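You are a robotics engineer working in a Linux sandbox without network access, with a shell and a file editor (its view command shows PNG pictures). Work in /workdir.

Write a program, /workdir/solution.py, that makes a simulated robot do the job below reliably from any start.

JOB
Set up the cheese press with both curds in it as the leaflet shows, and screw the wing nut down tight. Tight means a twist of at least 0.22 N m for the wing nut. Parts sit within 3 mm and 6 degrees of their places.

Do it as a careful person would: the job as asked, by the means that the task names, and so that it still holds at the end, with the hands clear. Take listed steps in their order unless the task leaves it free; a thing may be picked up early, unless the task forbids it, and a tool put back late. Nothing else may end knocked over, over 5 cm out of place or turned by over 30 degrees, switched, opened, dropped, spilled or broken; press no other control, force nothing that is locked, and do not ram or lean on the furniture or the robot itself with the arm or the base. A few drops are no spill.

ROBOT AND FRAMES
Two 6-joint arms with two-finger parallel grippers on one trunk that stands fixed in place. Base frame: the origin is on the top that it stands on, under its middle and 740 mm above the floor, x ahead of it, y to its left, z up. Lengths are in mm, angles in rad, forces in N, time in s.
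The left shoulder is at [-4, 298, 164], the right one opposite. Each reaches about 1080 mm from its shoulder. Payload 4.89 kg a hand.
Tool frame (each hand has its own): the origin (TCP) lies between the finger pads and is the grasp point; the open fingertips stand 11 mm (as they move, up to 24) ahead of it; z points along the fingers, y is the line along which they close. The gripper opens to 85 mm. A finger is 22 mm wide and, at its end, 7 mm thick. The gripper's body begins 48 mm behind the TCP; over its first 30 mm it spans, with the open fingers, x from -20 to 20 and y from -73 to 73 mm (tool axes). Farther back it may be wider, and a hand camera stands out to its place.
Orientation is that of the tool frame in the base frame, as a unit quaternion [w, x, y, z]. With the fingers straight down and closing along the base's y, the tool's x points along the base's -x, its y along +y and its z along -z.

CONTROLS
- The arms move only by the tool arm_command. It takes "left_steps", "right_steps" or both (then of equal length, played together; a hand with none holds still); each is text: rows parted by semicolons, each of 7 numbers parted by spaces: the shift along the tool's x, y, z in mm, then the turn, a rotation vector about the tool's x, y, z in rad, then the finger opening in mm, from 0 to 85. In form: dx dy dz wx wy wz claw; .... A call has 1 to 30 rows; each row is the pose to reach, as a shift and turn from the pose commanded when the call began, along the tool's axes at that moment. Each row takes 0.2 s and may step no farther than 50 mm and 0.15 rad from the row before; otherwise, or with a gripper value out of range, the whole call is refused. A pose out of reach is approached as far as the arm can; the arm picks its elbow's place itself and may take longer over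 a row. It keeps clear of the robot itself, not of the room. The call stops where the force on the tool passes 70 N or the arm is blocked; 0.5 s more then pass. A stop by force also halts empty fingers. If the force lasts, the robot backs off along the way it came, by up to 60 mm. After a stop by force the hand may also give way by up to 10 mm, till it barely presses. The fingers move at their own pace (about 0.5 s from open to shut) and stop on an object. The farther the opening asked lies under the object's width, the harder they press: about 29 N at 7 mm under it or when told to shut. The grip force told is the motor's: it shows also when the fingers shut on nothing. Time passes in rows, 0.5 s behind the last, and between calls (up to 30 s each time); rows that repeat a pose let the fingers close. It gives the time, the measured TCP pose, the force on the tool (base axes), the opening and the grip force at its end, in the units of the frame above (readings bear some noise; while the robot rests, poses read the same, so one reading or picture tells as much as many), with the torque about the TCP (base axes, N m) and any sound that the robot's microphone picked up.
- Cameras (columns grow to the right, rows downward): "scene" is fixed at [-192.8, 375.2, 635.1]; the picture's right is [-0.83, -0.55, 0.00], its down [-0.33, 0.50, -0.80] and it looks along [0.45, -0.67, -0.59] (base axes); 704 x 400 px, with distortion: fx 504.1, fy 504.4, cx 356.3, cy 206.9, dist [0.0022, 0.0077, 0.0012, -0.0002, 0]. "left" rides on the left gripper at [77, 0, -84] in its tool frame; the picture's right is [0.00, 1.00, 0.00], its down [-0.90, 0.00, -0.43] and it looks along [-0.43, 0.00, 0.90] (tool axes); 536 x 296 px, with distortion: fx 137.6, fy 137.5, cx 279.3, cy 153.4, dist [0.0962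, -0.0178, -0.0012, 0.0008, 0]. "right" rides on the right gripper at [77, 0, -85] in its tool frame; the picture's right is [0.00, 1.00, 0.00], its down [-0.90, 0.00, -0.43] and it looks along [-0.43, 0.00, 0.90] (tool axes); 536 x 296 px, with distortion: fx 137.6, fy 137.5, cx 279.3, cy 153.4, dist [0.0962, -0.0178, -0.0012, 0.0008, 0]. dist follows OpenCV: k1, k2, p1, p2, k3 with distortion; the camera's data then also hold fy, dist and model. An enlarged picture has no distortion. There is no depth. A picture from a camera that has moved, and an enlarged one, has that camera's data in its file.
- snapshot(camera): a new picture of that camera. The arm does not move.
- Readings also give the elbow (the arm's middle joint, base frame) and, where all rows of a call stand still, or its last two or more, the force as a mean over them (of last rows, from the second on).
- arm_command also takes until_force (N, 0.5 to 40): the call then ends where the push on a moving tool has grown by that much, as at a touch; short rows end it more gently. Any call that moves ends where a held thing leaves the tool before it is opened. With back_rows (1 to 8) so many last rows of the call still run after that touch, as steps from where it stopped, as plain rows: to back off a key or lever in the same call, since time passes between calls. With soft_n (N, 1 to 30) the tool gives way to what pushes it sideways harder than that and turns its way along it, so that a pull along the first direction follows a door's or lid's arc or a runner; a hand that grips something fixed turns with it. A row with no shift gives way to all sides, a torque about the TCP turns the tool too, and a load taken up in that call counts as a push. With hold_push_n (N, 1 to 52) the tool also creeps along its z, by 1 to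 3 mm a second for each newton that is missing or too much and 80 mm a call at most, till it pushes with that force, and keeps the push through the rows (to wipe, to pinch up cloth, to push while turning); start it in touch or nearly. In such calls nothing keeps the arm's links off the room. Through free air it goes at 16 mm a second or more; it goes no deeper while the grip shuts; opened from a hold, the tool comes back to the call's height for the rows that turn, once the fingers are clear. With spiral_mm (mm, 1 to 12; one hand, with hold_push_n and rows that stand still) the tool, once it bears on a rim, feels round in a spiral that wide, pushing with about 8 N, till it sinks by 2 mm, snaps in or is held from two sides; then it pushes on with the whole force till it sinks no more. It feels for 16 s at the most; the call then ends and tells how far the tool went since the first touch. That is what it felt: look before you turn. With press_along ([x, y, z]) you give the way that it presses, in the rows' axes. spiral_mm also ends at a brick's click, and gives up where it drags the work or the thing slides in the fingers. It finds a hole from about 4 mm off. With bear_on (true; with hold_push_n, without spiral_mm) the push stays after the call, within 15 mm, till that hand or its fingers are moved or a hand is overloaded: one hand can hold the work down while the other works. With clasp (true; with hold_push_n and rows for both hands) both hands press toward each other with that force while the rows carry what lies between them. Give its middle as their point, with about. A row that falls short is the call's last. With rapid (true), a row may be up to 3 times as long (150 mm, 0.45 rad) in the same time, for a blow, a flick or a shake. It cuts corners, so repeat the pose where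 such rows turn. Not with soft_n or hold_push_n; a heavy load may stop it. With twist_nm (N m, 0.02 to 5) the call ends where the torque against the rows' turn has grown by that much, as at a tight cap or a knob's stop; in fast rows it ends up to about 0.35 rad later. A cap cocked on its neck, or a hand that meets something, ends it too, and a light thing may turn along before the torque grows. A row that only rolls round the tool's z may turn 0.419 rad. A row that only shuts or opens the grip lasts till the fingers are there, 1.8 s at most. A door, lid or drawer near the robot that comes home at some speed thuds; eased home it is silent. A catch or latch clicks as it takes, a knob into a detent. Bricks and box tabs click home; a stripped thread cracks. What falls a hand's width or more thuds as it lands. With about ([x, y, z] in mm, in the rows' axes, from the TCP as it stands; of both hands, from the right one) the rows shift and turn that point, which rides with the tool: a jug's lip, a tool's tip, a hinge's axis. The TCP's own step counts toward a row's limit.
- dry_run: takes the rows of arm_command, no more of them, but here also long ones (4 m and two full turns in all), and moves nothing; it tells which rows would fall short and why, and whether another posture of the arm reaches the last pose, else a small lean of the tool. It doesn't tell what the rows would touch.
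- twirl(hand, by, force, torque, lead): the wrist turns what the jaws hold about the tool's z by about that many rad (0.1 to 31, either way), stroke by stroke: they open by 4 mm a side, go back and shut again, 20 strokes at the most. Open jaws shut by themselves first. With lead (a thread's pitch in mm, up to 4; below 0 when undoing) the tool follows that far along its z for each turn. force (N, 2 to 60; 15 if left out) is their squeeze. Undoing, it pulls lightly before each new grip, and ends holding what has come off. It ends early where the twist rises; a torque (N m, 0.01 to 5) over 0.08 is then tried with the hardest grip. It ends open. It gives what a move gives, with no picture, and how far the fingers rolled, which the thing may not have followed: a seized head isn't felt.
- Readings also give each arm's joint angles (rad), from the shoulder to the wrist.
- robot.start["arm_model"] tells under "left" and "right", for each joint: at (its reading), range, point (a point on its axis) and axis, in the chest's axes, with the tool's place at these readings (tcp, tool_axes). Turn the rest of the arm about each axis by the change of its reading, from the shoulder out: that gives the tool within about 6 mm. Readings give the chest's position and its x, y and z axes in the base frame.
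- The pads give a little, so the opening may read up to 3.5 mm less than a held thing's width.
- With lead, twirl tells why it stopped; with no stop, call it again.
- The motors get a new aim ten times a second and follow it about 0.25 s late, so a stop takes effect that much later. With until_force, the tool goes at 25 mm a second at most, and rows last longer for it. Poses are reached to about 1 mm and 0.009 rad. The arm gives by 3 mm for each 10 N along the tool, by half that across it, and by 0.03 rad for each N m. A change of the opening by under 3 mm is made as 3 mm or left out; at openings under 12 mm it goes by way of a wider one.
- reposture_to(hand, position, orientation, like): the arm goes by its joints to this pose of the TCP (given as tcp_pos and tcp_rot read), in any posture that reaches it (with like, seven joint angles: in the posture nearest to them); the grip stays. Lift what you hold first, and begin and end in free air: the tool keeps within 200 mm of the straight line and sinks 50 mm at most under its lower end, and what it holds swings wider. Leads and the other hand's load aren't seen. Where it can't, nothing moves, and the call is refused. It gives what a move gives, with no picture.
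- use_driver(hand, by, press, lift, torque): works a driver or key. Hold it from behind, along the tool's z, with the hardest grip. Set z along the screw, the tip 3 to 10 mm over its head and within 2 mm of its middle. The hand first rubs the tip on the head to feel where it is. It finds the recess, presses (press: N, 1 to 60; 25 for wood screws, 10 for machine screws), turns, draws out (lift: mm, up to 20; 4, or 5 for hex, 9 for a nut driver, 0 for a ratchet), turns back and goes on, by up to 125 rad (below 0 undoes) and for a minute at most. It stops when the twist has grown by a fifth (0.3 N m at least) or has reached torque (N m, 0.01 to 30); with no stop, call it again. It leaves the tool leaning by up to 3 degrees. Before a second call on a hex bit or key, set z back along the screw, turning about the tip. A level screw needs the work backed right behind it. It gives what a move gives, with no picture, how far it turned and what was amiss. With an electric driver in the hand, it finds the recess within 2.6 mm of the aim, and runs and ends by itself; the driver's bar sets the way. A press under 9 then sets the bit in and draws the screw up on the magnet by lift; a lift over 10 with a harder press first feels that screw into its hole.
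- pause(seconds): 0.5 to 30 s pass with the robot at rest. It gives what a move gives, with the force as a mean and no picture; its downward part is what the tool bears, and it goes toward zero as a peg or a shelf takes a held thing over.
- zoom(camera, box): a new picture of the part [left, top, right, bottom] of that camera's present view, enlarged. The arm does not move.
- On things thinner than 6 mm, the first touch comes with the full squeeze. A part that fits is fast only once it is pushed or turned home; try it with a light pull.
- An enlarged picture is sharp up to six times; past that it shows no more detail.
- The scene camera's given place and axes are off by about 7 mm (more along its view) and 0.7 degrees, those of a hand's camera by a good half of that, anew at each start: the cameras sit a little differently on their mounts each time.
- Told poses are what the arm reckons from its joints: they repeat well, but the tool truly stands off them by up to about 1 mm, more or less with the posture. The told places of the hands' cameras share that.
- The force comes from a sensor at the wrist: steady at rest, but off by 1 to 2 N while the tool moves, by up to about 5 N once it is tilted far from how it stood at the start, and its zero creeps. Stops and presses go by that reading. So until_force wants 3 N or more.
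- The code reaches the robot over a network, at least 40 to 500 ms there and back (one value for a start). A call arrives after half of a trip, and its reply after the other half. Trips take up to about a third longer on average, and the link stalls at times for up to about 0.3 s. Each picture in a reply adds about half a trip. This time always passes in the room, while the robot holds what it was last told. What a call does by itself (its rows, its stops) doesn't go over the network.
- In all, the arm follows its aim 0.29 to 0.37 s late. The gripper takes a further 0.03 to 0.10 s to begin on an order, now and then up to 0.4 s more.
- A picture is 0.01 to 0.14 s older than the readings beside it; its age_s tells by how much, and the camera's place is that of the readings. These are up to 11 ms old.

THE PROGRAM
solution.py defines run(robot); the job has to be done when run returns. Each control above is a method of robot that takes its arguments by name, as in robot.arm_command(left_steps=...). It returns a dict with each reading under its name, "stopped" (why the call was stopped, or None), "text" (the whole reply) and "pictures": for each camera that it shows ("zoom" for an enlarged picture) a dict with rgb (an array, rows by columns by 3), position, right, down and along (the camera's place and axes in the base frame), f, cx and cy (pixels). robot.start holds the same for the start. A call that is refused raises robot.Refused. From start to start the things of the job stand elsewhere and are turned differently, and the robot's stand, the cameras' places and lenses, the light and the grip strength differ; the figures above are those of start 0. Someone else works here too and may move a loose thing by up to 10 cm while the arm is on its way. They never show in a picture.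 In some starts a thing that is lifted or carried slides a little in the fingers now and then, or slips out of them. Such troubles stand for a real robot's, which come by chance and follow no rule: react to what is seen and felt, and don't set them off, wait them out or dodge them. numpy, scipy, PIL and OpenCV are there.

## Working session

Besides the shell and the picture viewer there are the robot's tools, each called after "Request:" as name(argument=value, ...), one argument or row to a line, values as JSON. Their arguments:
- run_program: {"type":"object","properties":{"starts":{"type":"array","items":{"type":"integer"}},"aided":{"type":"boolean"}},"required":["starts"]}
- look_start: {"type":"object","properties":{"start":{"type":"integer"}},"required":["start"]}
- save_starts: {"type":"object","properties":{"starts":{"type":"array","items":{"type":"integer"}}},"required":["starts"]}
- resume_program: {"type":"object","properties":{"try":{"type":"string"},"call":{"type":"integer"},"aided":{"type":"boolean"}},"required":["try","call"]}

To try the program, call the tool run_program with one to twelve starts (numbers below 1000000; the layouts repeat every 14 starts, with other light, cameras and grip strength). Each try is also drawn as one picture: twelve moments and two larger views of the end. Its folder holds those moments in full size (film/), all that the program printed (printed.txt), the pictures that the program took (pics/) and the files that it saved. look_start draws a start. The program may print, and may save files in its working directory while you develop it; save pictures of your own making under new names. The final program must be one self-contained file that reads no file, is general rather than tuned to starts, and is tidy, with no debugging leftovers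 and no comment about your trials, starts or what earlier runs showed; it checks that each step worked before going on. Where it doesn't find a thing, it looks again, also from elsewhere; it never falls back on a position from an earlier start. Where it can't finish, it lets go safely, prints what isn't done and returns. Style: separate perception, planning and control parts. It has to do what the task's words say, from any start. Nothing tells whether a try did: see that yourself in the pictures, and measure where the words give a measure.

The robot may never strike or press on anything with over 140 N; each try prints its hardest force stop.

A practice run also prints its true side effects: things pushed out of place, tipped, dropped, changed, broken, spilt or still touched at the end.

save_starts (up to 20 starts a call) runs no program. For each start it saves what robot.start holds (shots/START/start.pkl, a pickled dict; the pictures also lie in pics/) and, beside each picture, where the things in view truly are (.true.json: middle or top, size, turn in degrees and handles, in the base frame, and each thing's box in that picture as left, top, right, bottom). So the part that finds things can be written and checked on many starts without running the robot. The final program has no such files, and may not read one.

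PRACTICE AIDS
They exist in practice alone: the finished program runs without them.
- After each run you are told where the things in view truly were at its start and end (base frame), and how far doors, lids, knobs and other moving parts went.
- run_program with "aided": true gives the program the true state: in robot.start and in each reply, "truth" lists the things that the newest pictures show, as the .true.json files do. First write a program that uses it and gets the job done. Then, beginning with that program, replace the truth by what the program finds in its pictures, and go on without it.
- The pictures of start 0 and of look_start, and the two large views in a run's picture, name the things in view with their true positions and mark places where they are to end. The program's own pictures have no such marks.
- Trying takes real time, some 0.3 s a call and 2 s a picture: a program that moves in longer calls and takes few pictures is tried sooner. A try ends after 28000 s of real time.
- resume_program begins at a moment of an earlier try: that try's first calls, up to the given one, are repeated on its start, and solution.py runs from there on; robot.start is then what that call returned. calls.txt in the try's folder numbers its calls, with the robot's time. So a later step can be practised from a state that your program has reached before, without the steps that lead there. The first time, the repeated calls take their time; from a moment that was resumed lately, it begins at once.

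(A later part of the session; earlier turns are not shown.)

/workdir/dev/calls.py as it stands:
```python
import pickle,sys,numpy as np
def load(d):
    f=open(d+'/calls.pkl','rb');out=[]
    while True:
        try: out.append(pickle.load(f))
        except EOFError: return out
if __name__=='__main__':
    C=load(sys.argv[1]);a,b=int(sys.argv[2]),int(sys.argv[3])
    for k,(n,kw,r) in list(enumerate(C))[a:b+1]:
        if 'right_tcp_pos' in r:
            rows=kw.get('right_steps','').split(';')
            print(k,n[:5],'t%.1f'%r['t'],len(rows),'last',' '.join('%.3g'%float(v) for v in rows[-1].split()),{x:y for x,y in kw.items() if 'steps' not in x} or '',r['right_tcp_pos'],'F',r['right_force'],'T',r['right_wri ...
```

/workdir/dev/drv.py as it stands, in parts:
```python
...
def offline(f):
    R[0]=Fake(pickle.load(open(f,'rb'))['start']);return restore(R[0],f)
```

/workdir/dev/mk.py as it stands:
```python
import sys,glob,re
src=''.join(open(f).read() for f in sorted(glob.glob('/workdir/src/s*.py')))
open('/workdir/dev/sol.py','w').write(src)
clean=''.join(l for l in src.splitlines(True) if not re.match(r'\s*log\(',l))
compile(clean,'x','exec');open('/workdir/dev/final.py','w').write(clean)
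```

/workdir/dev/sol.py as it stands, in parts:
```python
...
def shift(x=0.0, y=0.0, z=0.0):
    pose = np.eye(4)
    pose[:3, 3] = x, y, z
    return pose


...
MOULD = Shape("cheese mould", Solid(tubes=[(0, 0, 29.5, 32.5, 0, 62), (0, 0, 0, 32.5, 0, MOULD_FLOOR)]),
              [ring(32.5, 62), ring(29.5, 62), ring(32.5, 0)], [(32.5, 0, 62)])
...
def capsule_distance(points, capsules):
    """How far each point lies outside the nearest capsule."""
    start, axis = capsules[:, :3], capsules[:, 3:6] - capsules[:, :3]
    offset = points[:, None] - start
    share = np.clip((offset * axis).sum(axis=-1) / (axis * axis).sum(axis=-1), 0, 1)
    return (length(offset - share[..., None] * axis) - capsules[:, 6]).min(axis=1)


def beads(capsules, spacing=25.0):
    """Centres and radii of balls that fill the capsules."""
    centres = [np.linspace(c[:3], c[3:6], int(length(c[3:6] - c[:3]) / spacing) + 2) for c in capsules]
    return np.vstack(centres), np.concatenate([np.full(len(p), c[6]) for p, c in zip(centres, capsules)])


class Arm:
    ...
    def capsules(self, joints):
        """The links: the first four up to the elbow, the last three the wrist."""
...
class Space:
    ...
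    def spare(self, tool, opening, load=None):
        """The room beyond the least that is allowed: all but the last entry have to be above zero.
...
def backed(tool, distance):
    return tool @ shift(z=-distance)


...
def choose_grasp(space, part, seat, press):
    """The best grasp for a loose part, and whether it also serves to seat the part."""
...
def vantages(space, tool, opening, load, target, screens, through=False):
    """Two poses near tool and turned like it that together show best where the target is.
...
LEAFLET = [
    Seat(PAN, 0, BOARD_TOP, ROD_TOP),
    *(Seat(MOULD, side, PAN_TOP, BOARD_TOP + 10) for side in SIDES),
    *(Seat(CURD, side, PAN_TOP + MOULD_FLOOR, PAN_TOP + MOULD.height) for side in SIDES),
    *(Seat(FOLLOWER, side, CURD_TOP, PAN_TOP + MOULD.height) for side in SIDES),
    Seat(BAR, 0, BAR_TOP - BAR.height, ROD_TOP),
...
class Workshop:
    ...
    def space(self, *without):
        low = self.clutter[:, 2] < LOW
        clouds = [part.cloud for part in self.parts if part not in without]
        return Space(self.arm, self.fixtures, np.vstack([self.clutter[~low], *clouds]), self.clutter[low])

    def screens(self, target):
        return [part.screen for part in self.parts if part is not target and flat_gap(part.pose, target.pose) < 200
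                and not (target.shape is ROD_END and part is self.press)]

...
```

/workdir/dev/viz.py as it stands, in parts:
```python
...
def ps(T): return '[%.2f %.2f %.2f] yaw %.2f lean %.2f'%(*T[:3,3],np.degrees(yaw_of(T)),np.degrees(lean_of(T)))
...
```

```bash
cd /workdir && python3 dev/mk.py && cat dev/rec.py dev/viz.py dev/mont.py && ls runs
```

```text
"""dev-only recording wrapper"""
import pickle,numpy as np,time
class Rec:
    def __init__(s,robot,verbose=False):
        s.r=robot;s.start=robot.start;s.Refused=robot.Refused;s.n=0;s.width=85;s.truth={};s.t=robot.start.get('t',0);s.verbose=verbose
        s.f=open('calls.pkl','wb');pickle.dump(('start',{},robot.start),s.f)
    def __getattr__(s,name):
        def call(**kw):
            r=getattr(s.r,name)(**kw);s.n+=1;s.last=r;s.t=r.get('t',s.t);s.width=r.get('right_grip_width',s.width)
            pickle.dump((name,kw,{k:(v if k!='pictures' else {c:{a:b for a,b in p.items() if a!='rgb'} for c,p in v.items()}) for k,v in r.items()}),s.f);s.f.flush()
            if r.get('stopped') and 'changed by as much' not in r['stopped']: print('   #%d t=%.0f %s STOP %s'%(s.n,s.t,name,r.get('stopped')))
            if s.verbose and 'right_tcp_pos' in r: print('   #%d'%s.n,name,{k:v for k,v in kw.items() if 'steps' not in k},r['right_tcp_pos'],'F',r['right_force'],'T',r['right_wrist_torque'],'w',r['right_grip_width'],r['right_grip_force'])
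            return r
        return call
import sys; sys.path.insert(0,'/workdir/dev')
from sol import *
import pickle,glob,time
np.set_printoptions(precision=2,suppress=True,linewidth=170)
def overlay(view,items,screens=(),s=2):
    im=cv2.resize(np.ascontiguousarray(view.rgb[:,:,::-1]),None,fx=s,fy=s,interpolation=cv2.INTER_CUBIC)
    for shape,pose in items:
        P=apply(pose,shape.outline(apply(inverse(pose),view.eye))[0]);ok=view.sees(P,screens)
        for u,o in zip(view.project(P),ok):
            if abs(u).max()<3000: cv2.circle(im,(int(round((u[0]+.5)*s-.5)),int(round((u[1]+.5)*s-.5))),1,(255,0,255) if o else (255,128,0),-1)
    return im
def mont(name,ims,nc,W=1600):
    H=max(i.shape[0] for i in ims);w=max(i.shape[1] for i in ims);nr=-(-len(ims)//nc);M=np.zeros((nr*H,nc*w,3),np.uint8)
    for k,i in enumerate(ims): M[k//nc*H:k//nc*H+i.shape[0],k%nc*w:k%nc*w+i.shape[1]]=i
    if M.shape[1]>W: M=cv2.resize(M,None,fx=W/M.shape[1],fy=W/M.shape[1],interpolation=cv2.INTER_AREA)
    cv2.imwrite('/workdir/dev/'+name+'.png',M)
def ps(T): return '[%.2f %.2f %.2f] yaw %.2f lean %.2f'%(*T[:3,3],np.degrees(yaw_of(T)),np.degrees(lean_of(T)))
NAMES={s.name:s for s in(PRESS,PAN,MOULD,CURD,FOLLOWER,BAR,SPRING,WASHER,NUT)}
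def truth_parts(views):
    out={}
    for v in views:
        for t in v['truth'] or []:
            if t['name'] in NAMES:
                k=[k for k in out if k[0]==t['name'] and length(np.array(k[1])-t['centre'])<8]
                out[k[0] if k else (t['name'],tuple(t['centre']))]=t
    return [(NAMES[t['name']],placed([*t['centre'][:2],t['centre'][2]-t['size'][2]/2],np.radians(t['yaw'])),t) for t in out.values()]
import sys,cv2,numpy as np
out=sys.argv[1]; nc=int(sys.argv[2]); ims=[cv2.imread(f) for f in sys.argv[3:]]
H=max(i.shape[0] for i in ims);W=max(i.shape[1] for i in ims)
nr=-(-len(ims)//nc); M=np.zeros((nr*H,nc*W,3),np.uint8)
for k,i in enumerate(ims): M[k//nc*H:k//nc*H+i.shape[0],k%nc*W:k%nc*W+i.shape[1]]=i
if M.shape[1]>1700: M=cv2.resize(M,None,fx=1700/M.shape[1],fy=1700/M.shape[1],interpolation=cv2.INTER_AREA)
cv2.imwrite('/workdir/dev/'+out+'.png',M)
002_start1
003_start9
004_start9
005_start20
006_start14
006_start15
006_start18
006_start24
007_start23
008_start9
009_start9
010_start9
011_start9
012_start9
013_start9
014_start9
015_start11
016_start9
017_start9
018_start9
019_start28
019_start29
019_start30
019_start31
019_start32
019_start33
019_start34
019_start35
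019_start36
019_start38
019_start40
019_start41
```

Request:
run_program(
  starts=[9,2],
  aided=true,
)

```text
start 9: the program ran to its end; ended at 221 s after 99 calls; force stops 0; side effects: none; picture: runs/020_start9/film.png
truly, at the start (base frame, mm): press base middle [367.0, -182.0, 90.0], turned -95.0 degrees; whey pan middle [230.0, -200.0, 8.0], turned -92.0 degrees; cheese mould middle [143.0, 61.0, 31.0], turned 161.0 degrees; curd middle [415.0, 109.0, 21.0], turned 141.0 degrees; follower middle [209.0, -366.0, 27.0], turned 158.0 degrees; cheese mould middle [268.0, 84.0, 31.0], turned -83.0 degrees; curd middle [247.0, -32.0, 21.0], turned 67.0 degrees; follower middle [319.0, -381.0, 27.0], turned -79.0 degrees; crossbar middle [346.0, -463.0, 8.0], turned 173.0 degrees; spring middle [153.0, -234.0, 15.0], turned 13.0 degrees; washer middle [448.0, -362.0, 22.0], turned -95.0 degrees; wing nut middle [480.0, -476.0, 11.0], turned 8.0 degrees; peg block middle [422.0, -360.0, 13.0], turned -5.0 degrees; cheese pressing frame leaflet middle [612.0, -237.0, 133.0], turned -90.0 degrees; airlock middle [423.0, 215.0, 43.0], turned -90.0 degrees; curd slate middle [398.0, -7.0, 4.0], turned -90.0 degrees
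truly, at the end (base frame, mm): press base middle [367.0, -182.0, 90.0], turned -95.0 degrees; whey pan middle [367.0, -181.0, 32.0], turned -95.0 degrees; cheese mould middle [143.0, 61.0, 31.0], turned 161.0 degrees; curd middle [415.0, 109.0, 21.0], turned 141.0 degrees; follower middle [209.0, -366.0, 27.0], turned 158.0 degrees; cheese mould middle [372.0, -128.0, 59.0], turned -88.0 degrees; curd middle [247.0, -32.0, 21.0], turned 67.0 degrees; follower middle [319.0, -381.0, 27.0], turned -79.0 degrees; crossbar middle [346.0, -463.0, 8.0], turned 173.0 degrees; spring middle [153.0, -234.0, 15.0], turned 13.0 degrees; washer middle [448.0, -362.0, 22.0], turned -95.0 degrees; wing nut middle [480.0, -476.0, 11.0], turned 8.0 degrees; dust cap middle [218.0, 245.0, 7.0], turned -90.0 degrees; airlock middle [313.0, 215.0, 43.0], turned -90.0 degrees; dust cap middle [218.0, 317.0, 7.0], turned -90.0 degrees; airlock middle [368.0, 215.0, 43.0], turned -90.0 degrees
] refit rod 1 [-0.28  0.82 -0.35] 0.00 0.00 0.54
[#37] refit rod 1 [ 0.8  -0.46  0.11] 0.00 0.00 0.67
[#39] refit rod 1 [-0.64 -0.09  0.72] 0.00 0.00 0.64
[#41] refit rod 1 [-0.89 -1.48  0.05] 0.00 0.00 0.70
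[#43] refit rod 1 [-0.78 -0.86 -0.65] 0.00 0.00 0.68
[#43] mount [-1.23  1.89 -1.18] [-2.37 -1.1   4.3 ] 0.68 6 [ 366.26 -181.89  178.65] [ 366.11 -181.56   -0.28]
   t=105 real=117
[#43] grasp whey pan Hold(width=2, opening=16, point=(30, 41, 13), bite=2.4, cost=0) 0.00 0.64 True
[#47] refit whey pan 2 [-0.12 -0.25 -1.61] 0.03 0.00 0.72
[#52] load whey pan [1.04 0.75 1.19] [ 1.76  0.   -0.04] 0.70 0.70
[#56] refit rod 2 [ 0.21 -0.38 -0.7 ] 0.00 0.00 0.74
[#57] refit press base 1 [ 0.05  0.42 -0.65] 0.01 0.00 0.76
[#59] load whey pan [-0.    0.38  0.4 ] [0.88 0.1  0.16] 0.69 0.69
[#63] lowered True [-0.14 -0.16 -0.77] [0.6 0.2 0.5]
[#69] refit whey pan 2 [-0.51  0.59 -0.69] 0.02 0.31 0.70
[#69] confirm [-0.55  0.6  -0.69] True
[#69] built whey pan
   t=160 real=174
[#69] grasp cheese mould Hold(width=65, opening=85.0, point=(0, 0, 52), bite=10, cost=0.0) 0.00 0.24 True
[#73] refit cheese mould 2 [ 0.55 -0.22 -1.13] 0.00 0.00 0.75
[#78] load cheese mould [ 0.86  0.05 -0.32] [ 0.   -0.04  0.  ] 0.77 0.77
[#82] refit whey pan 2 [ 0.3   0.3  -1.37] -0.07 0.00 0.69
[#84] load cheese mould [ 0.15  0.07 -0.02] [-0.02  0.08 -0.  ] 0.72 0.72
[#86] lowered True [-0.18  0.02 -0.4 ] [0.2 0.1 0.8]
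[#92] refit cheese mould 2 [-0.37  0.77 -0.89] -0.00 0.39 0.66
[#92] confirm [-0.17  0.71 -0.89] True
[#92] built cheese mould
   t=208 real=221
[#92] grasp cheese mould Hold(width=65, opening=85.0, point=(0, 0, 52), bite=10, cost=0.0) 0.00 0.65 True
Trouble: the arm did not get through (the arm fell short).
[#93] trouble
   t=214 real=226
Trouble: the arm did not get through (the arm fell short).
[#94] trouble
   t=216 real=227
Trouble: the arm did not get through (the arm fell short).
[#95] trouble
   t=217 real=228
Trouble: the arm did not get through (the arm fell short).
[#96] trouble
   t=218 real=229
Trouble: the arm did not get through (the arm fell short).
[#97] trouble
   t=219 real=230
Trouble: the arm did not get through (the arm fell short).
[#98] trouble
   t=220 real=230
Stopped: too many attempts went wrong. Not done: putting the cheese mould on, putting the curd on, putting the curd on, putting the follower on, putting the follower on, putting the crossbar on, putting the spring on, putting the washer on, putting the wing nut on, tightening the wing nut.

start 2: the program ran to its end; ended at 576 s after 234 calls; force stops 0; side effects: none; picture: runs/020_start2/film.png
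truly, at the start (base frame, mm): press base middle [387.0, -189.0, 90.0], turned -106.0 degrees; whey pan middle [127.0, -206.0, 8.0], turned 69.0 degrees; cheese mould middle [139.0, 99.0, 31.0], turned -142.0 degrees; curd middle [360.0, 90.0, 21.0], turned -12.0 degrees; cheese mould middle [251.0, 35.0, 31.0], turned 47.0 degrees; curd middle [509.0, 93.0, 21.0], turned -140.0 degrees; follower middle [293.0, -358.0, 27.0], turned -90.0 degrees; crossbar middle [337.0, -443.0, 8.0], turned 15.0 degrees; spring middle [467.0, -418.0, 15.0], turned 7.0 degrees; washer middle [444.0, -361.0, 22.0], turned -96.0 degrees; wing nut middle [227.0, -263.0, 11.0], turned 86.0 degrees; airlock middle [423.0, 215.0, 43.0], turned -90.0 degrees; airlock middle [368.0, 215.0, 43.0], turned -90.0 degrees; airlock middle [313.0, 215.0, 43.0], turned -90.0 degrees; cheese pressing frame leaflet middle [604.0, -239.0, 133.0], turned -89.0 degrees; curd slate middle [398.0, -7.0, 4.0], turned -90.0 degrees
truly, at the end (base frame, mm): press base middle [387.0, -189.0, 90.0], turned -106.0 degrees; whey pan middle [386.0, -189.0, 32.0], turned 74.0 degrees; cheese mould middle [139.0, 99.0, 31.0], turned -142.0 degrees; curd middle [360.0, 90.0, 21.0], turned -12.0 degrees; follower middle [179.0, -370.0, 27.0], turned 103.0 degrees; cheese mould middle [401.0, -138.0, 59.0], turned 32.0 degrees; curd middle [509.0, 93.0, 21.0], turned -140.0 degrees; follower middle [293.0, -358.0, 27.0], turned -90.0 degrees; crossbar middle [337.0, -443.0, 8.0], turned 15.0 degrees; spring middle [467.0, -418.0, 15.0], turned 7.0 degrees; washer middle [444.0, -361.0, 22.0], turned -96.0 degrees; wing nut middle [227.0, -263.0, 11.0], turned 86.0 degrees; cheese pressing frame leaflet middle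 [604.0, -239.0, 133.0], turned -89.0 degrees; stoneware flagon middle [343.0, 672.0, 68.0], turned -82.0 degrees; stoneware flagon middle [458.0, 672.0, 68.0], turned -102.0 degrees; peg block middle [418.0, -358.0, 13.0], turned -6.0 degrees
@[444, -360, 22]
[#206] find wing nut 0.51@[227, -262, 11]
[#206] stock [('press base', [387.0, -188.0, 90.0], 0), ('whey pan', [387.0, -187.0, 31.0], 0), ('cheese mould', [401.0, -136.0, 59.0], 0), ('slate', [398.0, -6.0, 4.0], 0), ('peg block', [419.0, -357.0, 4.0], 0), ('cheese mould', [139.0, 100.0, 31.0], 0), ('curd', [360.0, 91.0, 22.0], 0), ('curd', [509.0, 94.0, 22.0], 0), ('follower', [179.0, -369.0, 27.0], 0), ('follower', [293.0, -357.0, 27.0], 0), ('crossbar', [337.0, -442.0, 8.0], 0), ('spring', [467.0, -416.0, 15.0], 0), ('washer', [444.0, -360.0, 22.0], 0), ('wing nut', [227.0, -262.0, 11.0], 0)] []
   t=502 real=527
[#206] grasp cheese mould Hold(width=65, opening=85.0, point=(0, 0, 52), bite=10, cost=0.0) 0.00 0.38 True
Trouble: there is no free way for the arm.
[#206] trouble
   t=502 real=529
[#234] find press 0.51@[387, -188, 90] 0.49@[387, -188, 90] 0.13@[379, -212, 90] 0.13@[393, -162, 90]
[#234] find slate 0.68@[398, -6, 4]
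[#234] find peg block 0.61@[419, -357, 4] 0.29@[338, 215, 5] 0.24@[398, 218, 5]
[#234] find cheese mould 0.73@[139, 100, 31] 0.25@[137, 97, 30] 0.23@[374, -241, 52]
[#234] find curd 0.71@[360, 91, 21] 0.68@[509, 94, 22] 0.34@[505, 91, 29] 0.30@[358, 86, 29]
[#234] find follower 0.58@[179, -369, 27] 0.56@[293, -357, 27]
[#234] find crossbar 0.65@[337, -442, 8]
[#234] find spring 0.67@[467, -416, 15]
[#234] find washer 0.61@[444, -360, 22]
[#234] find wing nut 0.51@[227, -262, 10]
[#234] stock [('press base', [387.0, -188.0, 90.0], 0), ('whey pan', [387.0, -187.0, 32.0], 0), ('cheese mould', [401.0, -136.0, 59.0], 0), ('slate', [398.0, -6.0, 4.0], 0), ('peg block', [419.0, -357.0, 4.0], 0), ('cheese mould', [139.0, 100.0, 31.0], 0), ('curd', [360.0, 91.0, 21.0], 0), ('curd', [509.0, 94.0, 22.0], 0), ('follower', [179.0, -369.0, 27.0], 0), ('follower', [293.0, -357.0, 27.0], 0), ('crossbar', [337.0, -442.0, 8.0], 0), ('spring', [467.0, -416.0, 15.0], 0), ('washer', [444.0, -360.0, 22.0], 0), ('wing nut', [227.0, -262.0, 10.0], 0)] []
   t=575 real=605
[#234] grasp cheese mould Hold(width=65, opening=85.0, point=(0, 0, 52), bite=10, cost=0.0) 0.00 0.39 True
Trouble: there is no free way for the arm.
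[#234] trouble
   t=575 real=607
Stopped: too many attempts went wrong. Not done: putting the cheese mould on, putting the curd on, putting the curd on, putting the follower on, putting the follower on, putting the crossbar on, putting the spring on, putting the washer on, putting the wing nut on, tightening the wing nut.
```

```bash
cd /workdir/dev && python3 calls.py ../runs/020_start9 86 99 200; echo; grep -v "find " ../runs/020_start2/printed.txt | cut -c1-220 | sed -n 1,70p
```

```text
86 arm_c t197.4 15 last -0.0689 -0.0191 13 -8e-05 -9e-05 -1e-05 57 {'until_force': 3} [371.2, -128.9, 86.8] F [0.2, 0.1, 0.8] T [-0.02, 0.01, 0.01] w 64.8 34.3 stopped in row 14 (right hand): the force on the tool changed by as much as was asked; the commanded pose now lies on the row's line, as far along as the tool got
87 arm_c t198.8 2 last 0 0 0 0 0 0 77  [371.2, -128.9, 86.8] F [0.2, 0.2, 0.3] T [-0.04, 0.01, 0.01] w 76.8 0.1 
88 arm_c t201.0 6 last 0.0891 -0.0651 -30 0 0 0 77  [371.3, -128.8, 117.4] F [0.2, -0.1, -0.7] T [0.01, 0.04, 0.0] w 76.8 0.0 
89 arm_c t204.2 10 last -70 75 -0.383 0 0 0 77  [349.8, -28.4, 116.7] F [0.2, 0.1, 0.4] T [-0.03, 0.03, 0.01] w 76.8 0.1 
91 arm_c t208.4 15 last 35 -150 0.414 -8e-05 -8e-05 -1e-05 77  [453.3, -142.9, 117.1] F [0.1, 0.1, 0.5] T [-0.02, 0.0, 0.0] w 76.8 0.3 
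93 arm_c t214.4 29 last -10.8 472 11.8 0.0021 -0.00428 -2.18 85  [130.6, 123.3, 229.5] F [0.6, 0.1, -0.4] T [-0.02, 0.08, -0.01] w 85.1 0.0 
94 arm_c t215.7 7 last 0.168 0.13 -25 0 0 0 85  [130.5, 123.3, 230.4] F [1.0, 0.2, -0.4] T [-0.02, 0.13, 0.0] w 85.1 0.1 
95 arm_c t216.8 7 last 0.118 0.136 -25 0 0 0 85  [130.5, 123.3, 230.3] F [0.9, 0.1, -0.4] T [-0.01, 0.13, -0.01] w 85.1 0.0 
96 arm_c t217.9 7 last 0.118 0.136 -25 0 0 0 85  [130.5, 123.3, 230.3] F [0.7, 0.1, -0.4] T [-0.01, 0.1, -0.01] w 85.1 0.1 
97 arm_c t218.9 7 last 0.118 0.136 -25 0 0 0 85  [130.5, 123.3, 230.3] F [0.9, 0.1, -0.5] T [-0.02, 0.14, 0.0] w 85.1 0.1 
98 arm_c t220.0 7 last 0.118 0.136 -25 0 0 0 85  [130.5, 123.3, 230.3] F [1.0, -0.1, -0.7] T [0.01, 0.14, -0.01] w 85.1 0.0 
99 arm_c t221.1 7 last 0.377 0.434 -79.7 0 0 0 85  [130.5, 123.3, 230.3] F [0.9, -0.1, -0.4] T [0.02, 0.12, -0.01] w 85.1 0.0 

[#31] stock [('press base', [387.0, -188.0, 90.0], 0), ('slate', [398.0, -6.0, 4.0], 0), ('peg block', [419.0, -357.0, 4.0], 0), ('whey pan', [127.0, -205.0, 8.0], 0), ('cheese mould', [139.0, 100.0, 30.0], 0), ('cheese 
   t=59 real=79
[#33] refit rod 1 [ 0.29 -0.24  0.13] 0.00 0.00 0.72
[#35] refit rod 1 [-0.44  0.43 -0.47] 0.00 0.00 0.53
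[#37] refit rod 1 [ 0.57 -0.33  0.17] 0.00 0.00 0.75
[#39] refit rod 1 [-1.09 -0.12  0.44] 0.00 0.00 0.74
[#41] refit rod 1 [-1.31 -1.46  0.29] 0.00 0.00 0.70
[#43] refit rod 1 [-1.18 -1.13 -0.62] 0.00 0.00 0.69
[#43] mount [ 1.94 -0.32 -1.57] [-4.24  1.85  6.31] 0.71 6 [ 386.41 -188.22  179.2 ] [ 386.81 -187.75    0.08]
   t=113 real=120
[#43] grasp whey pan Hold(width=2, opening=16, point=(30, 41, 13), bite=2.4, cost=0) 0.00 0.76 True
[#47] refit whey pan 2 [-0.51 -0.52 -0.2 ] 0.08 0.00 0.74
[#52] load whey pan [-0.18  1.09  4.41] [ 4.66 -0.67  0.24] 0.75 0.73
[#56] refit rod 2 [-0.55 -0.64 -0.6 ] 0.00 0.00 0.75
[#57] refit press base 1 [ 0.29  0.65 -0.4 ] 0.00 0.00 0.69
[#59] load whey pan [0.09 0.23 0.86] [ 1.22 -0.04  0.05] 0.72 0.72
[#63] lowered True [ 0.67 -0.05 -1.36] [ 0.6  0.  -0.6]
[#69] refit whey pan 2 [-0.2  0.3 -0.8] -0.23 0.75 0.71
[#69] confirm [-0.3  0.3 -0.8] True
[#69] built whey pan
   t=176 real=184
[#69] grasp cheese mould Hold(width=65, opening=85.0, point=(0, 0, 52), bite=10, cost=0.0) 0.00 0.24 True
[#73] refit cheese mould 2 [-0.37 -0.41 -0.13] 0.00 0.00 0.75
[#78] load cheese mould [ 1.08 -0.21 -0.21] [-0.11 -0.22  0.  ] 0.74 0.74
[#82] refit whey pan 2 [ 0.25  0.3  -0.49] 0.20 0.00 0.70
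[#84] load cheese mould [-0.1   0.05 -0.03] [ 0.02 -0.08 -0.  ] 0.68 0.68
[#86] lowered True [ 0.12 -0.02  0.28] [-0.2 -0.1  0.2]
[#92] refit cheese mould 2 [0.38 1.25 0.12] -0.00 0.43 0.69
[#92] confirm [0.33 1.02 0.12] True
[#92] built cheese mould
   t=226 real=236
[#92] grasp cheese mould Hold(width=65, opening=85.0, point=(0, 0, 52), bite=10, cost=0.0) 0.00 0.39 True
Trouble: there is no free way for the arm.
[#92] trouble
   t=226 real=238
[#122] stock [('press base', [387.0, -188.0, 90.0], 0), ('whey pan', [387.0, -187.0, 32.0], 0), ('cheese mould', [401.0, -136.0, 59.0], 0), ('slate', [398.0, -6.0, 4.0], 0), ('peg block', [419.0, -357.0, 4.0], 0), ('chee
   t=284 real=306
[#122] grasp cheese mould Hold(width=65, opening=85.0, point=(0, 0, 52), bite=10, cost=0.0) 0.00 0.38 True
Trouble: there is no free way for the arm.
[#122] trouble
   t=284 real=308
[#150] stock [('press base', [387.0, -188.0, 90.0], 0), ('whey pan', [387.0, -187.0, 32.0], 0), ('cheese mould', [401.0, -136.0, 59.0], 0), ('slate', [398.0, -6.0, 4.0], 0), ('peg block', [418.0, -357.0, 4.0], 0), ('chee
   t=358 real=383
[#150] grasp cheese mould Hold(width=65, opening=85.0, point=(0, 0, 52), bite=10, cost=0.0) 0.00 0.38 True
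Trouble: there is no free way for the arm.
[#150] trouble
   t=358 real=385
[#178] stock [('press base', [387.0, -188.0, 90.0], 0), ('whey pan', [387.0, -187.0, 32.0], 0), ('cheese mould', [401.0, -136.0, 59.0], 0), ('slate', [398.0, -6.0, 4.0], 0), ('peg block', [419.0, -357.0, 4.0], 0), ('chee
   t=430 real=452
[#178] grasp cheese mould Hold(width=65, opening=85.0, point=(0, 0, 52), bite=10, cost=0.0) 0.00 0.38 True
Trouble: there is no free way for the arm.
[#178] trouble
   t=430 real=454
[#206] stock [('press base', [387.0, -188.0, 90.0], 0), ('whey pan', [387.0, -187.0, 31.0], 0), ('cheese mould', [401.0, -136.0, 59.0], 0), ('slate', [398.0, -6.0, 4.0], 0), ('peg block', [419.0, -357.0, 4.0], 0), ('chee
   t=502 real=527
[#206] grasp cheese mould Hold(width=65, opening=85.0, point=(0, 0, 52), bite=10, cost=0.0) 0.00 0.38 True
Trouble: there is no free way for the arm.
[#206] trouble
   t=502 real=529
[#234] stock [('press base', [387.0, -188.0, 90.0], 0), ('whey pan', [387.0, -187.0, 32.0], 0), ('cheese mould', [401.0, -136.0, 59.0], 0), ('slate', [398.0, -6.0, 4.0], 0), ('peg block', [419.0, -357.0, 4.0], 0), ('chee
   t=575 real=605
[#234] grasp cheese mould Hold(width=65, opening=85.0, point=(0, 0, 52), bite=10, cost=0.0) 0.00 0.39 True
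Trouble: there is no free way for the arm.
[#234] trouble
   t=575 real=607
Stopped: too many attempts went wrong. Not done: putting the cheese mould on, putting the curd on, putting the curd on, putting the follower on, putting the follower on, putting the crossbar on, putting the spring on, pu
```

```bash
cd /workdir/dev && python3 -c "
import calls
C=calls.load('../runs/020_start9')
for k in (93,94,99): print(k,C[k][2]['text'][:1500]);print()
print(C[93][1])
"; cat mast.py; ls ../runs/020_start9/film
```

```text
93 t: 214.4
left_tcp_pos: [380.0, 649.6, 419.7]
left_tcp_rot: [0.001, -0.248, 0.969, 0.001]
left_force: [0.1, -0.4, -0.7]
left_wrist_torque: [0.11, 0.0, 0.05]
left_grip_width: 85.1
left_grip_force: 0.0
left_joint angles: [-0.97, -0.269, 0.0, 1.614, 1.351, 1.571, -0.469]
left_elbow: [1.9, 323.1, 573.8]
right_tcp_pos: [130.6, 123.3, 229.5]
right_tcp_rot: [0.003, 0.992, -0.125, 0.003]
right_force: [0.6, 0.1, -0.4]
right_wrist_torque: [-0.02, 0.08, -0.01]
right_grip_width: 85.1
right_grip_force: 0.0
right_joint angles: [1.197, 0.134, 0.0, 1.728, 1.859, 1.578, -1.691]
right_elbow: [74.1, -364.0, 585.0]
right hand out of reach, approached as far as the arm can: row 20 (row 20: the arm would meet the other arm; short by 14.0 mm and 0.052 rad)
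right joints allow a turn about the tool's z of: [4.712, -1.222]
chest position: [0.1, -0.1, 163.9]
chest axes: [[1.0, 0.0, 0.0], [0.0, 1.0, 0.0], [0.0, 0.0, 1.0]]

94 t: 215.7
left_tcp_pos: [380.0, 649.6, 419.7]
left_tcp_rot: [0.001, -0.248, 0.969, 0.001]
left_force: [0.0, -0.1, -0.6]
left_wrist_torque: [0.07, -0.01, 0.05]
left_grip_width: 85.1
left_grip_force: 0.1
left_joint angles: [-0.97, -0.269, 0.0, 1.614, 1.351, 1.571, -0.469]
left_elbow: [1.9, 323.1, 573.8]
right_tcp_pos: [130.5, 123.3, 230.4]
right_tcp_rot: [0.003, 0.992, -0.126, 0.002]
right_force: [1.0, 0.2, -0.4]
right_wrist_torque: [-0.02, 0.13, 0.0]
right_grip_width: 85.1
right_grip_force: 0.1
right_joint angles: [1.197, 0.134, 0.0, 1.728, 1.857, 1.576, -1.691]
right_elbow: [74.1, -364.0, 585.0]
right hand out of reach, approached as far as the arm can: row 2 (row 2: the arm would meet the other arm; short by 9.0 mm and 0.0 rad)
right joints allow a turn about the tool's z of: [4.712, -1.222]
chest position: [0.1, -0.1, 163.9]
chest axes: [[1.0, 0.0, 0.0], [0.0, 1.0, 0.0], [0.0, 0.0, 1.0]]

99 t: 221.1
left_tcp_pos: [380.0, 649.6, 419.7]
left_tcp_rot: [0.001, -0.248, 0.969, 0.001]
left_force: [-0.5, -0.1, -0.4]
left_wrist_torque: [0.07, -0.07, 0.05]
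left_grip_width: 85.1
left_grip_force: 0.1
left_joint angles: [-0.97, -0.269, 0.0, 1.614, 1.351, 1.571, -0.469]
left_elbow: [1.9, 323.1, 573.8]
right_tcp_pos: [130.5, 123.3, 230.3]
right_tcp_rot: [0.003, 0.992, -0.126, 0.002]
right_force: [0.9, -0.1, -0.4]
right_wrist_torque: [0.02, 0.12, -0.01]
right_grip_width: 85.1
right_grip_force: 0.0
right_joint angles: [1.197, 0.134, 0.0, 1.728, 1.857, 1.576, -1.691]
right_elbow: [74.1, -364.0, 585.0]
right hand out of reach, approached as far as the arm can: row 1 (row 1: the arm would meet the other arm; short by 10.0 mm and 0.0 rad)
right joints allow a turn about the tool's z of: [4.712, -1.222]
chest position: [0.1, -0.1, 163.9]
chest axes: [[1.0, 0.0, 0.0], [0.0, 1.0, 0.0], [0.0, 0.0, 1.0]]

{'right_steps': '0.05882 -0.04326 -18.84029 0.00000 0.00000 0.00000 85.00000;0.17645 -0.12977 -56.52086 0.00000 0.00000 0.00000 85.00000;0.29409 -0.21629 -94.20144 0.00000 0.00000 0.00000 85.00000;0.35290 -0.25955 -113.04173 0.00000 0.00000 0.00000 85.00000;-5.94119 11.55569 -113.28096 0.00002 -0.00016 -0.06413 85.00000;-17.86108 35.68005 -113.73255 0.00008 -0.00046 -0.19238 85.00000;-28.52423 60.66973 -114.13487 0.00015 -0.00075 -0.32064 85.00000;-37.87060 86.45994 -114.48758 0.00022 -0.00104 -0.44890 85.00000;-45.80944 112.99739 -114.78915 0.00031 -0.00132 -0.57715 85.00000;-52.21418 140.23216 -115.03682 0.00040 -0.00159 -0.70541 85.00000;-57.13519 168.03547 -115.23384 0.00051 -0.00185 -0.83367 85.00000;-60.52829 196.32660 -115.37992 0.00062 -0.00210 -0.96192 85.00000;-62.35367 225.02162 -115.47476 0.00075 -0.00235 -1.09018 85.00000;-62.57617 254.03363 -115.51807 0.00088 -0.00259 -1.21844 85.00000;-61.16543 283.27301 -115.50960 0.00102 -0.00283 -1.34670 85.00000;-58.09613 312.64770 -115.44908 0.00116 -0.00306 -1.47495 85.00000;-53.34814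 342.06347 -115.33628 0.00132 -0.00329 -1.60321 85.00000;-46.78508 371.41316 -115.16721 0.00148 -0.00351 -1.73147 85.00000;-38.47828 400.59143 -114.94417 0.00165 -0.00373 -1.85972 85.00000;-28.46590 429.50073 -114.66822 0.00182 -0.00395 -1.98798 85.00000;-16.75154 458.04111 -114.33921 0.00200 -0.00417 -2.11624 85.00000;-10.42950 472.19417 -114.16016 0.00210 -0.00428 -2.18036 85.00000;-10.47864 472.23031 -98.41994 0.00210 -0.00428 -2.18036 85.00000;-10.57692 472.30259 -66.93950 0.00210 -0.00428 -2.18036 85.00000;-10.67520 472.37487 -35.45906 0.00210 -0.00428 -2.18036 85.00000;-10.77348 472.44715 -3.97861 0.00210 -0.00428 -2.18036 85.00000;-10.82262 472.48329 11.76161 0.00210 -0.00428 -2.18036 85.00000;-10.82262 472.48329 11.76161 0.00210 -0.00428 -2.18036 85.00000;-10.82262 472.48329 11.76161 0.00210 -0.00428 -2.18036 85.00000'}
import pickle,numpy as np,cv2
def ray(s,uv):
    p=pickle.load(open(f'shots/{s}/start.pkl','rb'))['pictures']['scene']
    d=p['along']+p['right']*(uv[0]-p['cx'])/p['f']+p['down']*(uv[1]-p['cy'])/p['fy']; return p['position'],d/np.linalg.norm(d)
def tri(o):
    A=0;b=0
    for s,uv in o.items():
        c,d=ray(s,uv);M=np.eye(3)-np.outer(d,d);A=A+M;b=b+M@c
    return np.linalg.solve(A,b).round()
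print('pole foot',tri({0:(396,350),1:(392,321),2:(440,353),6:(135,200),11:(178,212),13:(212,224),5:(105,190),8:(425,365)}))
print('plate back',tri({0:(452,370),1:(424,352),6:(90,217),11:(140,220),5:(55,197),13:(192,230)}))
print('plate front',tri({0:(350,325),1:(367,295),6:(181,187),11:(211,203),5:(135,170),12:(346,263),13:(241,215)}))
print('foot top',tri({6:(153,235),11:(186,238),5:(125,207),13:(222,240)}))
for s,uvs in {6:[(0,10),(70,110)],11:[(58,5),(120,115)],13:[(88,5),(150,115)],0:[(565,10)]}.items():
    for uv in uvs:
        c,d=ray(s,uv); print(s,(c-d*c[1]/d[1]).round())
00_0s.png
01_14s.png
02_27s.png
03_39s.png
04_50s.png
05_94s.png
06_119s.png
07_136s.png
08_154s.png
09_176s.png
10_199s.png
11_221s.png
```

View /workdir/runs/020_start9/film.png

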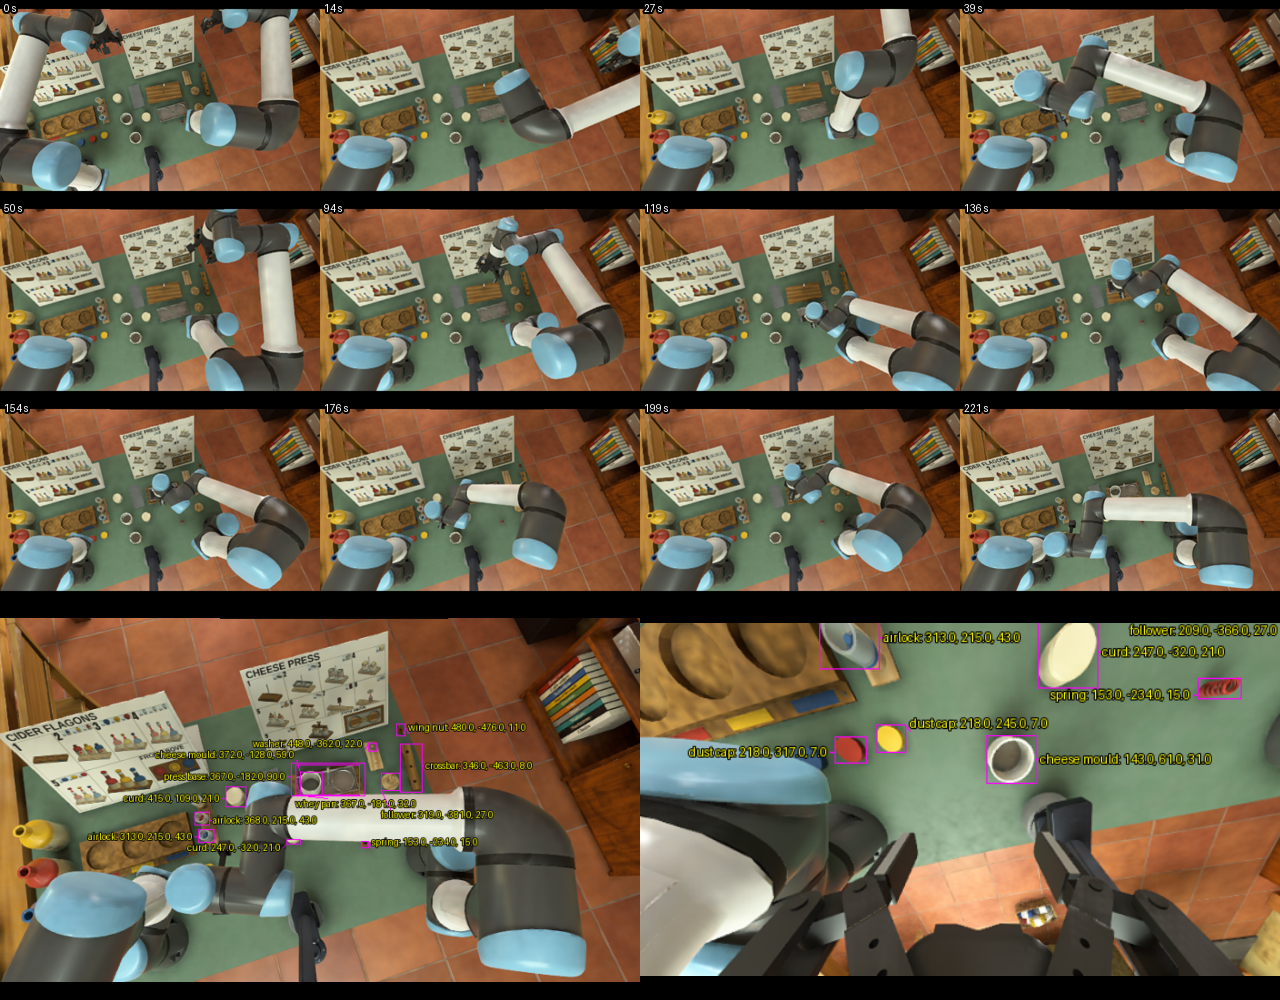

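```bash
cd /workdir/dev && cat > w1.py <<'EOF'
from drv import *
import calls
w=offline('../runs/020_start9/state_092_built.pkl')
C=calls.load('../runs/020_start9')
j=np.array(C[94][2]['right_joint angles'])[[0,1,3,4,5,6]]
L=w.arm.capsules(j)
print(w.fixtures.round())
for k,c in enumerate(L):
    ce,ra=beads(c[None],5)
    print(k,c.round(),[round((capsule_distance(ce,f[None])-ra).min()) for f in w.fixtures])
w=offline('../runs/020_start2/state_092_built.pkl')
part=[p for p in w.loose if p.shape is MOULD][0]
g,d=choose_grasp(w.space(part),part,LEAFLET[2],w.press.pose)
tool=backed(g.part@g.tool,45);print(ps(tool))
sp=w.space()
for p in vantages(sp,tool,85,None,part,w.screens(part),True):
    print(ps(p),sp.spare(p,85))
    for z in range(int(p[2,3]),430,30): print(z,sp.spare(shift(z=z-p[2,3])@p,85))
EOF
python3 w1.py
```

```text
[[   0.    0.    0.    0.    0.   60.   52.]
 [ -70.    0.  108.   66.    0.  108.   28.]
 [   5.    0.  105. -170.    0.  890.   22.]
 [  60.  420.   14.   60.  420.  184.   62.]
 [  91.  398.  164.  190.  331.  164.   60.]
 [ 174.  342.  164.  110.  249.  574.   50.]
 [  19.  311.  574.  118.  244.  574.   55.]
 [   2.  323.  574.  218.  638.  661.   38.]
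 [ 201.  649.  661.  317.  570.  661.   40.]
 [ 317.  558.  661.  385.  657.  662.   40.]
 [ 379.  648.  682.  379.  649.  585.   40.]]
0 [  60. -420.   14.   60. -420.  184.   62.] [310, 330, 340, 716, 640, 631, 655, 741, 1027, 1016, 1084]
1 [  25. -406.  164.  -87. -362.  164.   60.] [275, 279, 288, 674, 626, 616, 645, 705, 1031, 1021, 1089]
2 [ -68. -370.  164.  -48. -317.  585.   50.] [288, 296, 249, 679, 630, 487, 479, 554, 872, 861, 966]
3 [  56. -357.  585.  -56. -314.  585.   55.] [507, 488, 240, 727, 693, 481, 474, 546, 867, 856, 960]
4 [  74. -365.  585.  211.  -15.  473.   38.] [374, 327, 213, 444, 366, 207, 200, 334, 546, 534, 616]
5 [230. -22. 473. 100.  29. 473.  40.] [333, 299, 113, 386, 341, 148, 143, 248, 533, 522, 609]
6 [ 90.  22. 473. 133. 134. 472.  40.] [331, 298, 102, 311, 270, 45, 56, 174, 430, 420, 502]
7 [130. 124. 492. 130. 124. 395.  40.] [288, 251, 161, 268, 216, 50, 50, 172, 432, 422, 508]
[138.99 100.17 104.20] yaw -90.00 lean 180.00
[63.99 170.17 104.20] yaw -90.00 lean 180.00 [ 29.2   25.5   92.77  87.   249.4   28.9   30.    30.  ]
104 [ 29.2   25.5   92.56  87.   249.38  28.86  30.    30.  ]
134 [ 29.2   25.5  122.56  87.   252.25  27.31  30.    30.  ]
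164 [ 29.2   25.5  152.56  87.   254.95  19.48  30.    30.  ]
194 [ 29.2   25.5  182.56  87.   257.22  11.66  30.    30.  ]
224 [ 29.2   25.5  212.56  87.   258.79   3.83  30.    30.  ]
254 [ 29.2   25.5  242.56  87.   259.31  -3.99  30.    30.  ]
284 [ 29.2   25.5  272.56  87.   259.18 -13.62  30.    30.  ]
314 [ 29.2   25.5  302.56  87.   259.1  -24.61  30.    30.  ]
344 [ 29.2   25.5  332.56  87.   259.08 -25.77  30.    30.  ]
374 [ 29.2   25.5  362.56  87.   259.12 -17.2   30.    30.  ]
404 [ 29.2   25.5  392.56  87.   259.22 -20.38  30.    30.  ]
[138.99 100.17 104.20] yaw -90.00 lean 180.00 [ 29.2   25.5   92.77  87.   226.16  46.52  30.    30.  ]
104 [ 29.2   25.5   92.56  87.   226.12  46.47  30.    30.  ]
134 [ 29.2   25.5  122.56  87.   231.84  58.49  30.    30.  ]
164 [ 29.2   25.5  152.56  87.   237.7   69.85  30.    30.  ]
194 [ 29.2   25.5  182.56  87.   243.44  63.71  30.    30.  ]
224 [ 29.2   25.5  212.56  87.   248.74  57.72  30.    30.  ]
254 [ 29.2   25.5  242.56  87.   253.29  47.93  30.    30.  ]
284 [ 29.2   25.5  272.56  87.   256.76  36.54  30.    30.  ]
314 [ 29.2   25.5  302.56  87.   258.75  29.56  30.    30.  ]
344 [ 29.2   25.5  332.56  87.   259.08  28.85  30.    30.  ]
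374 [ 29.2   25.5  362.56  87.   259.1   34.5   30.    30.  ]
404 [ 29.2   25.5  392.56  87.   259.19  27.5   30.    30.  ]
```

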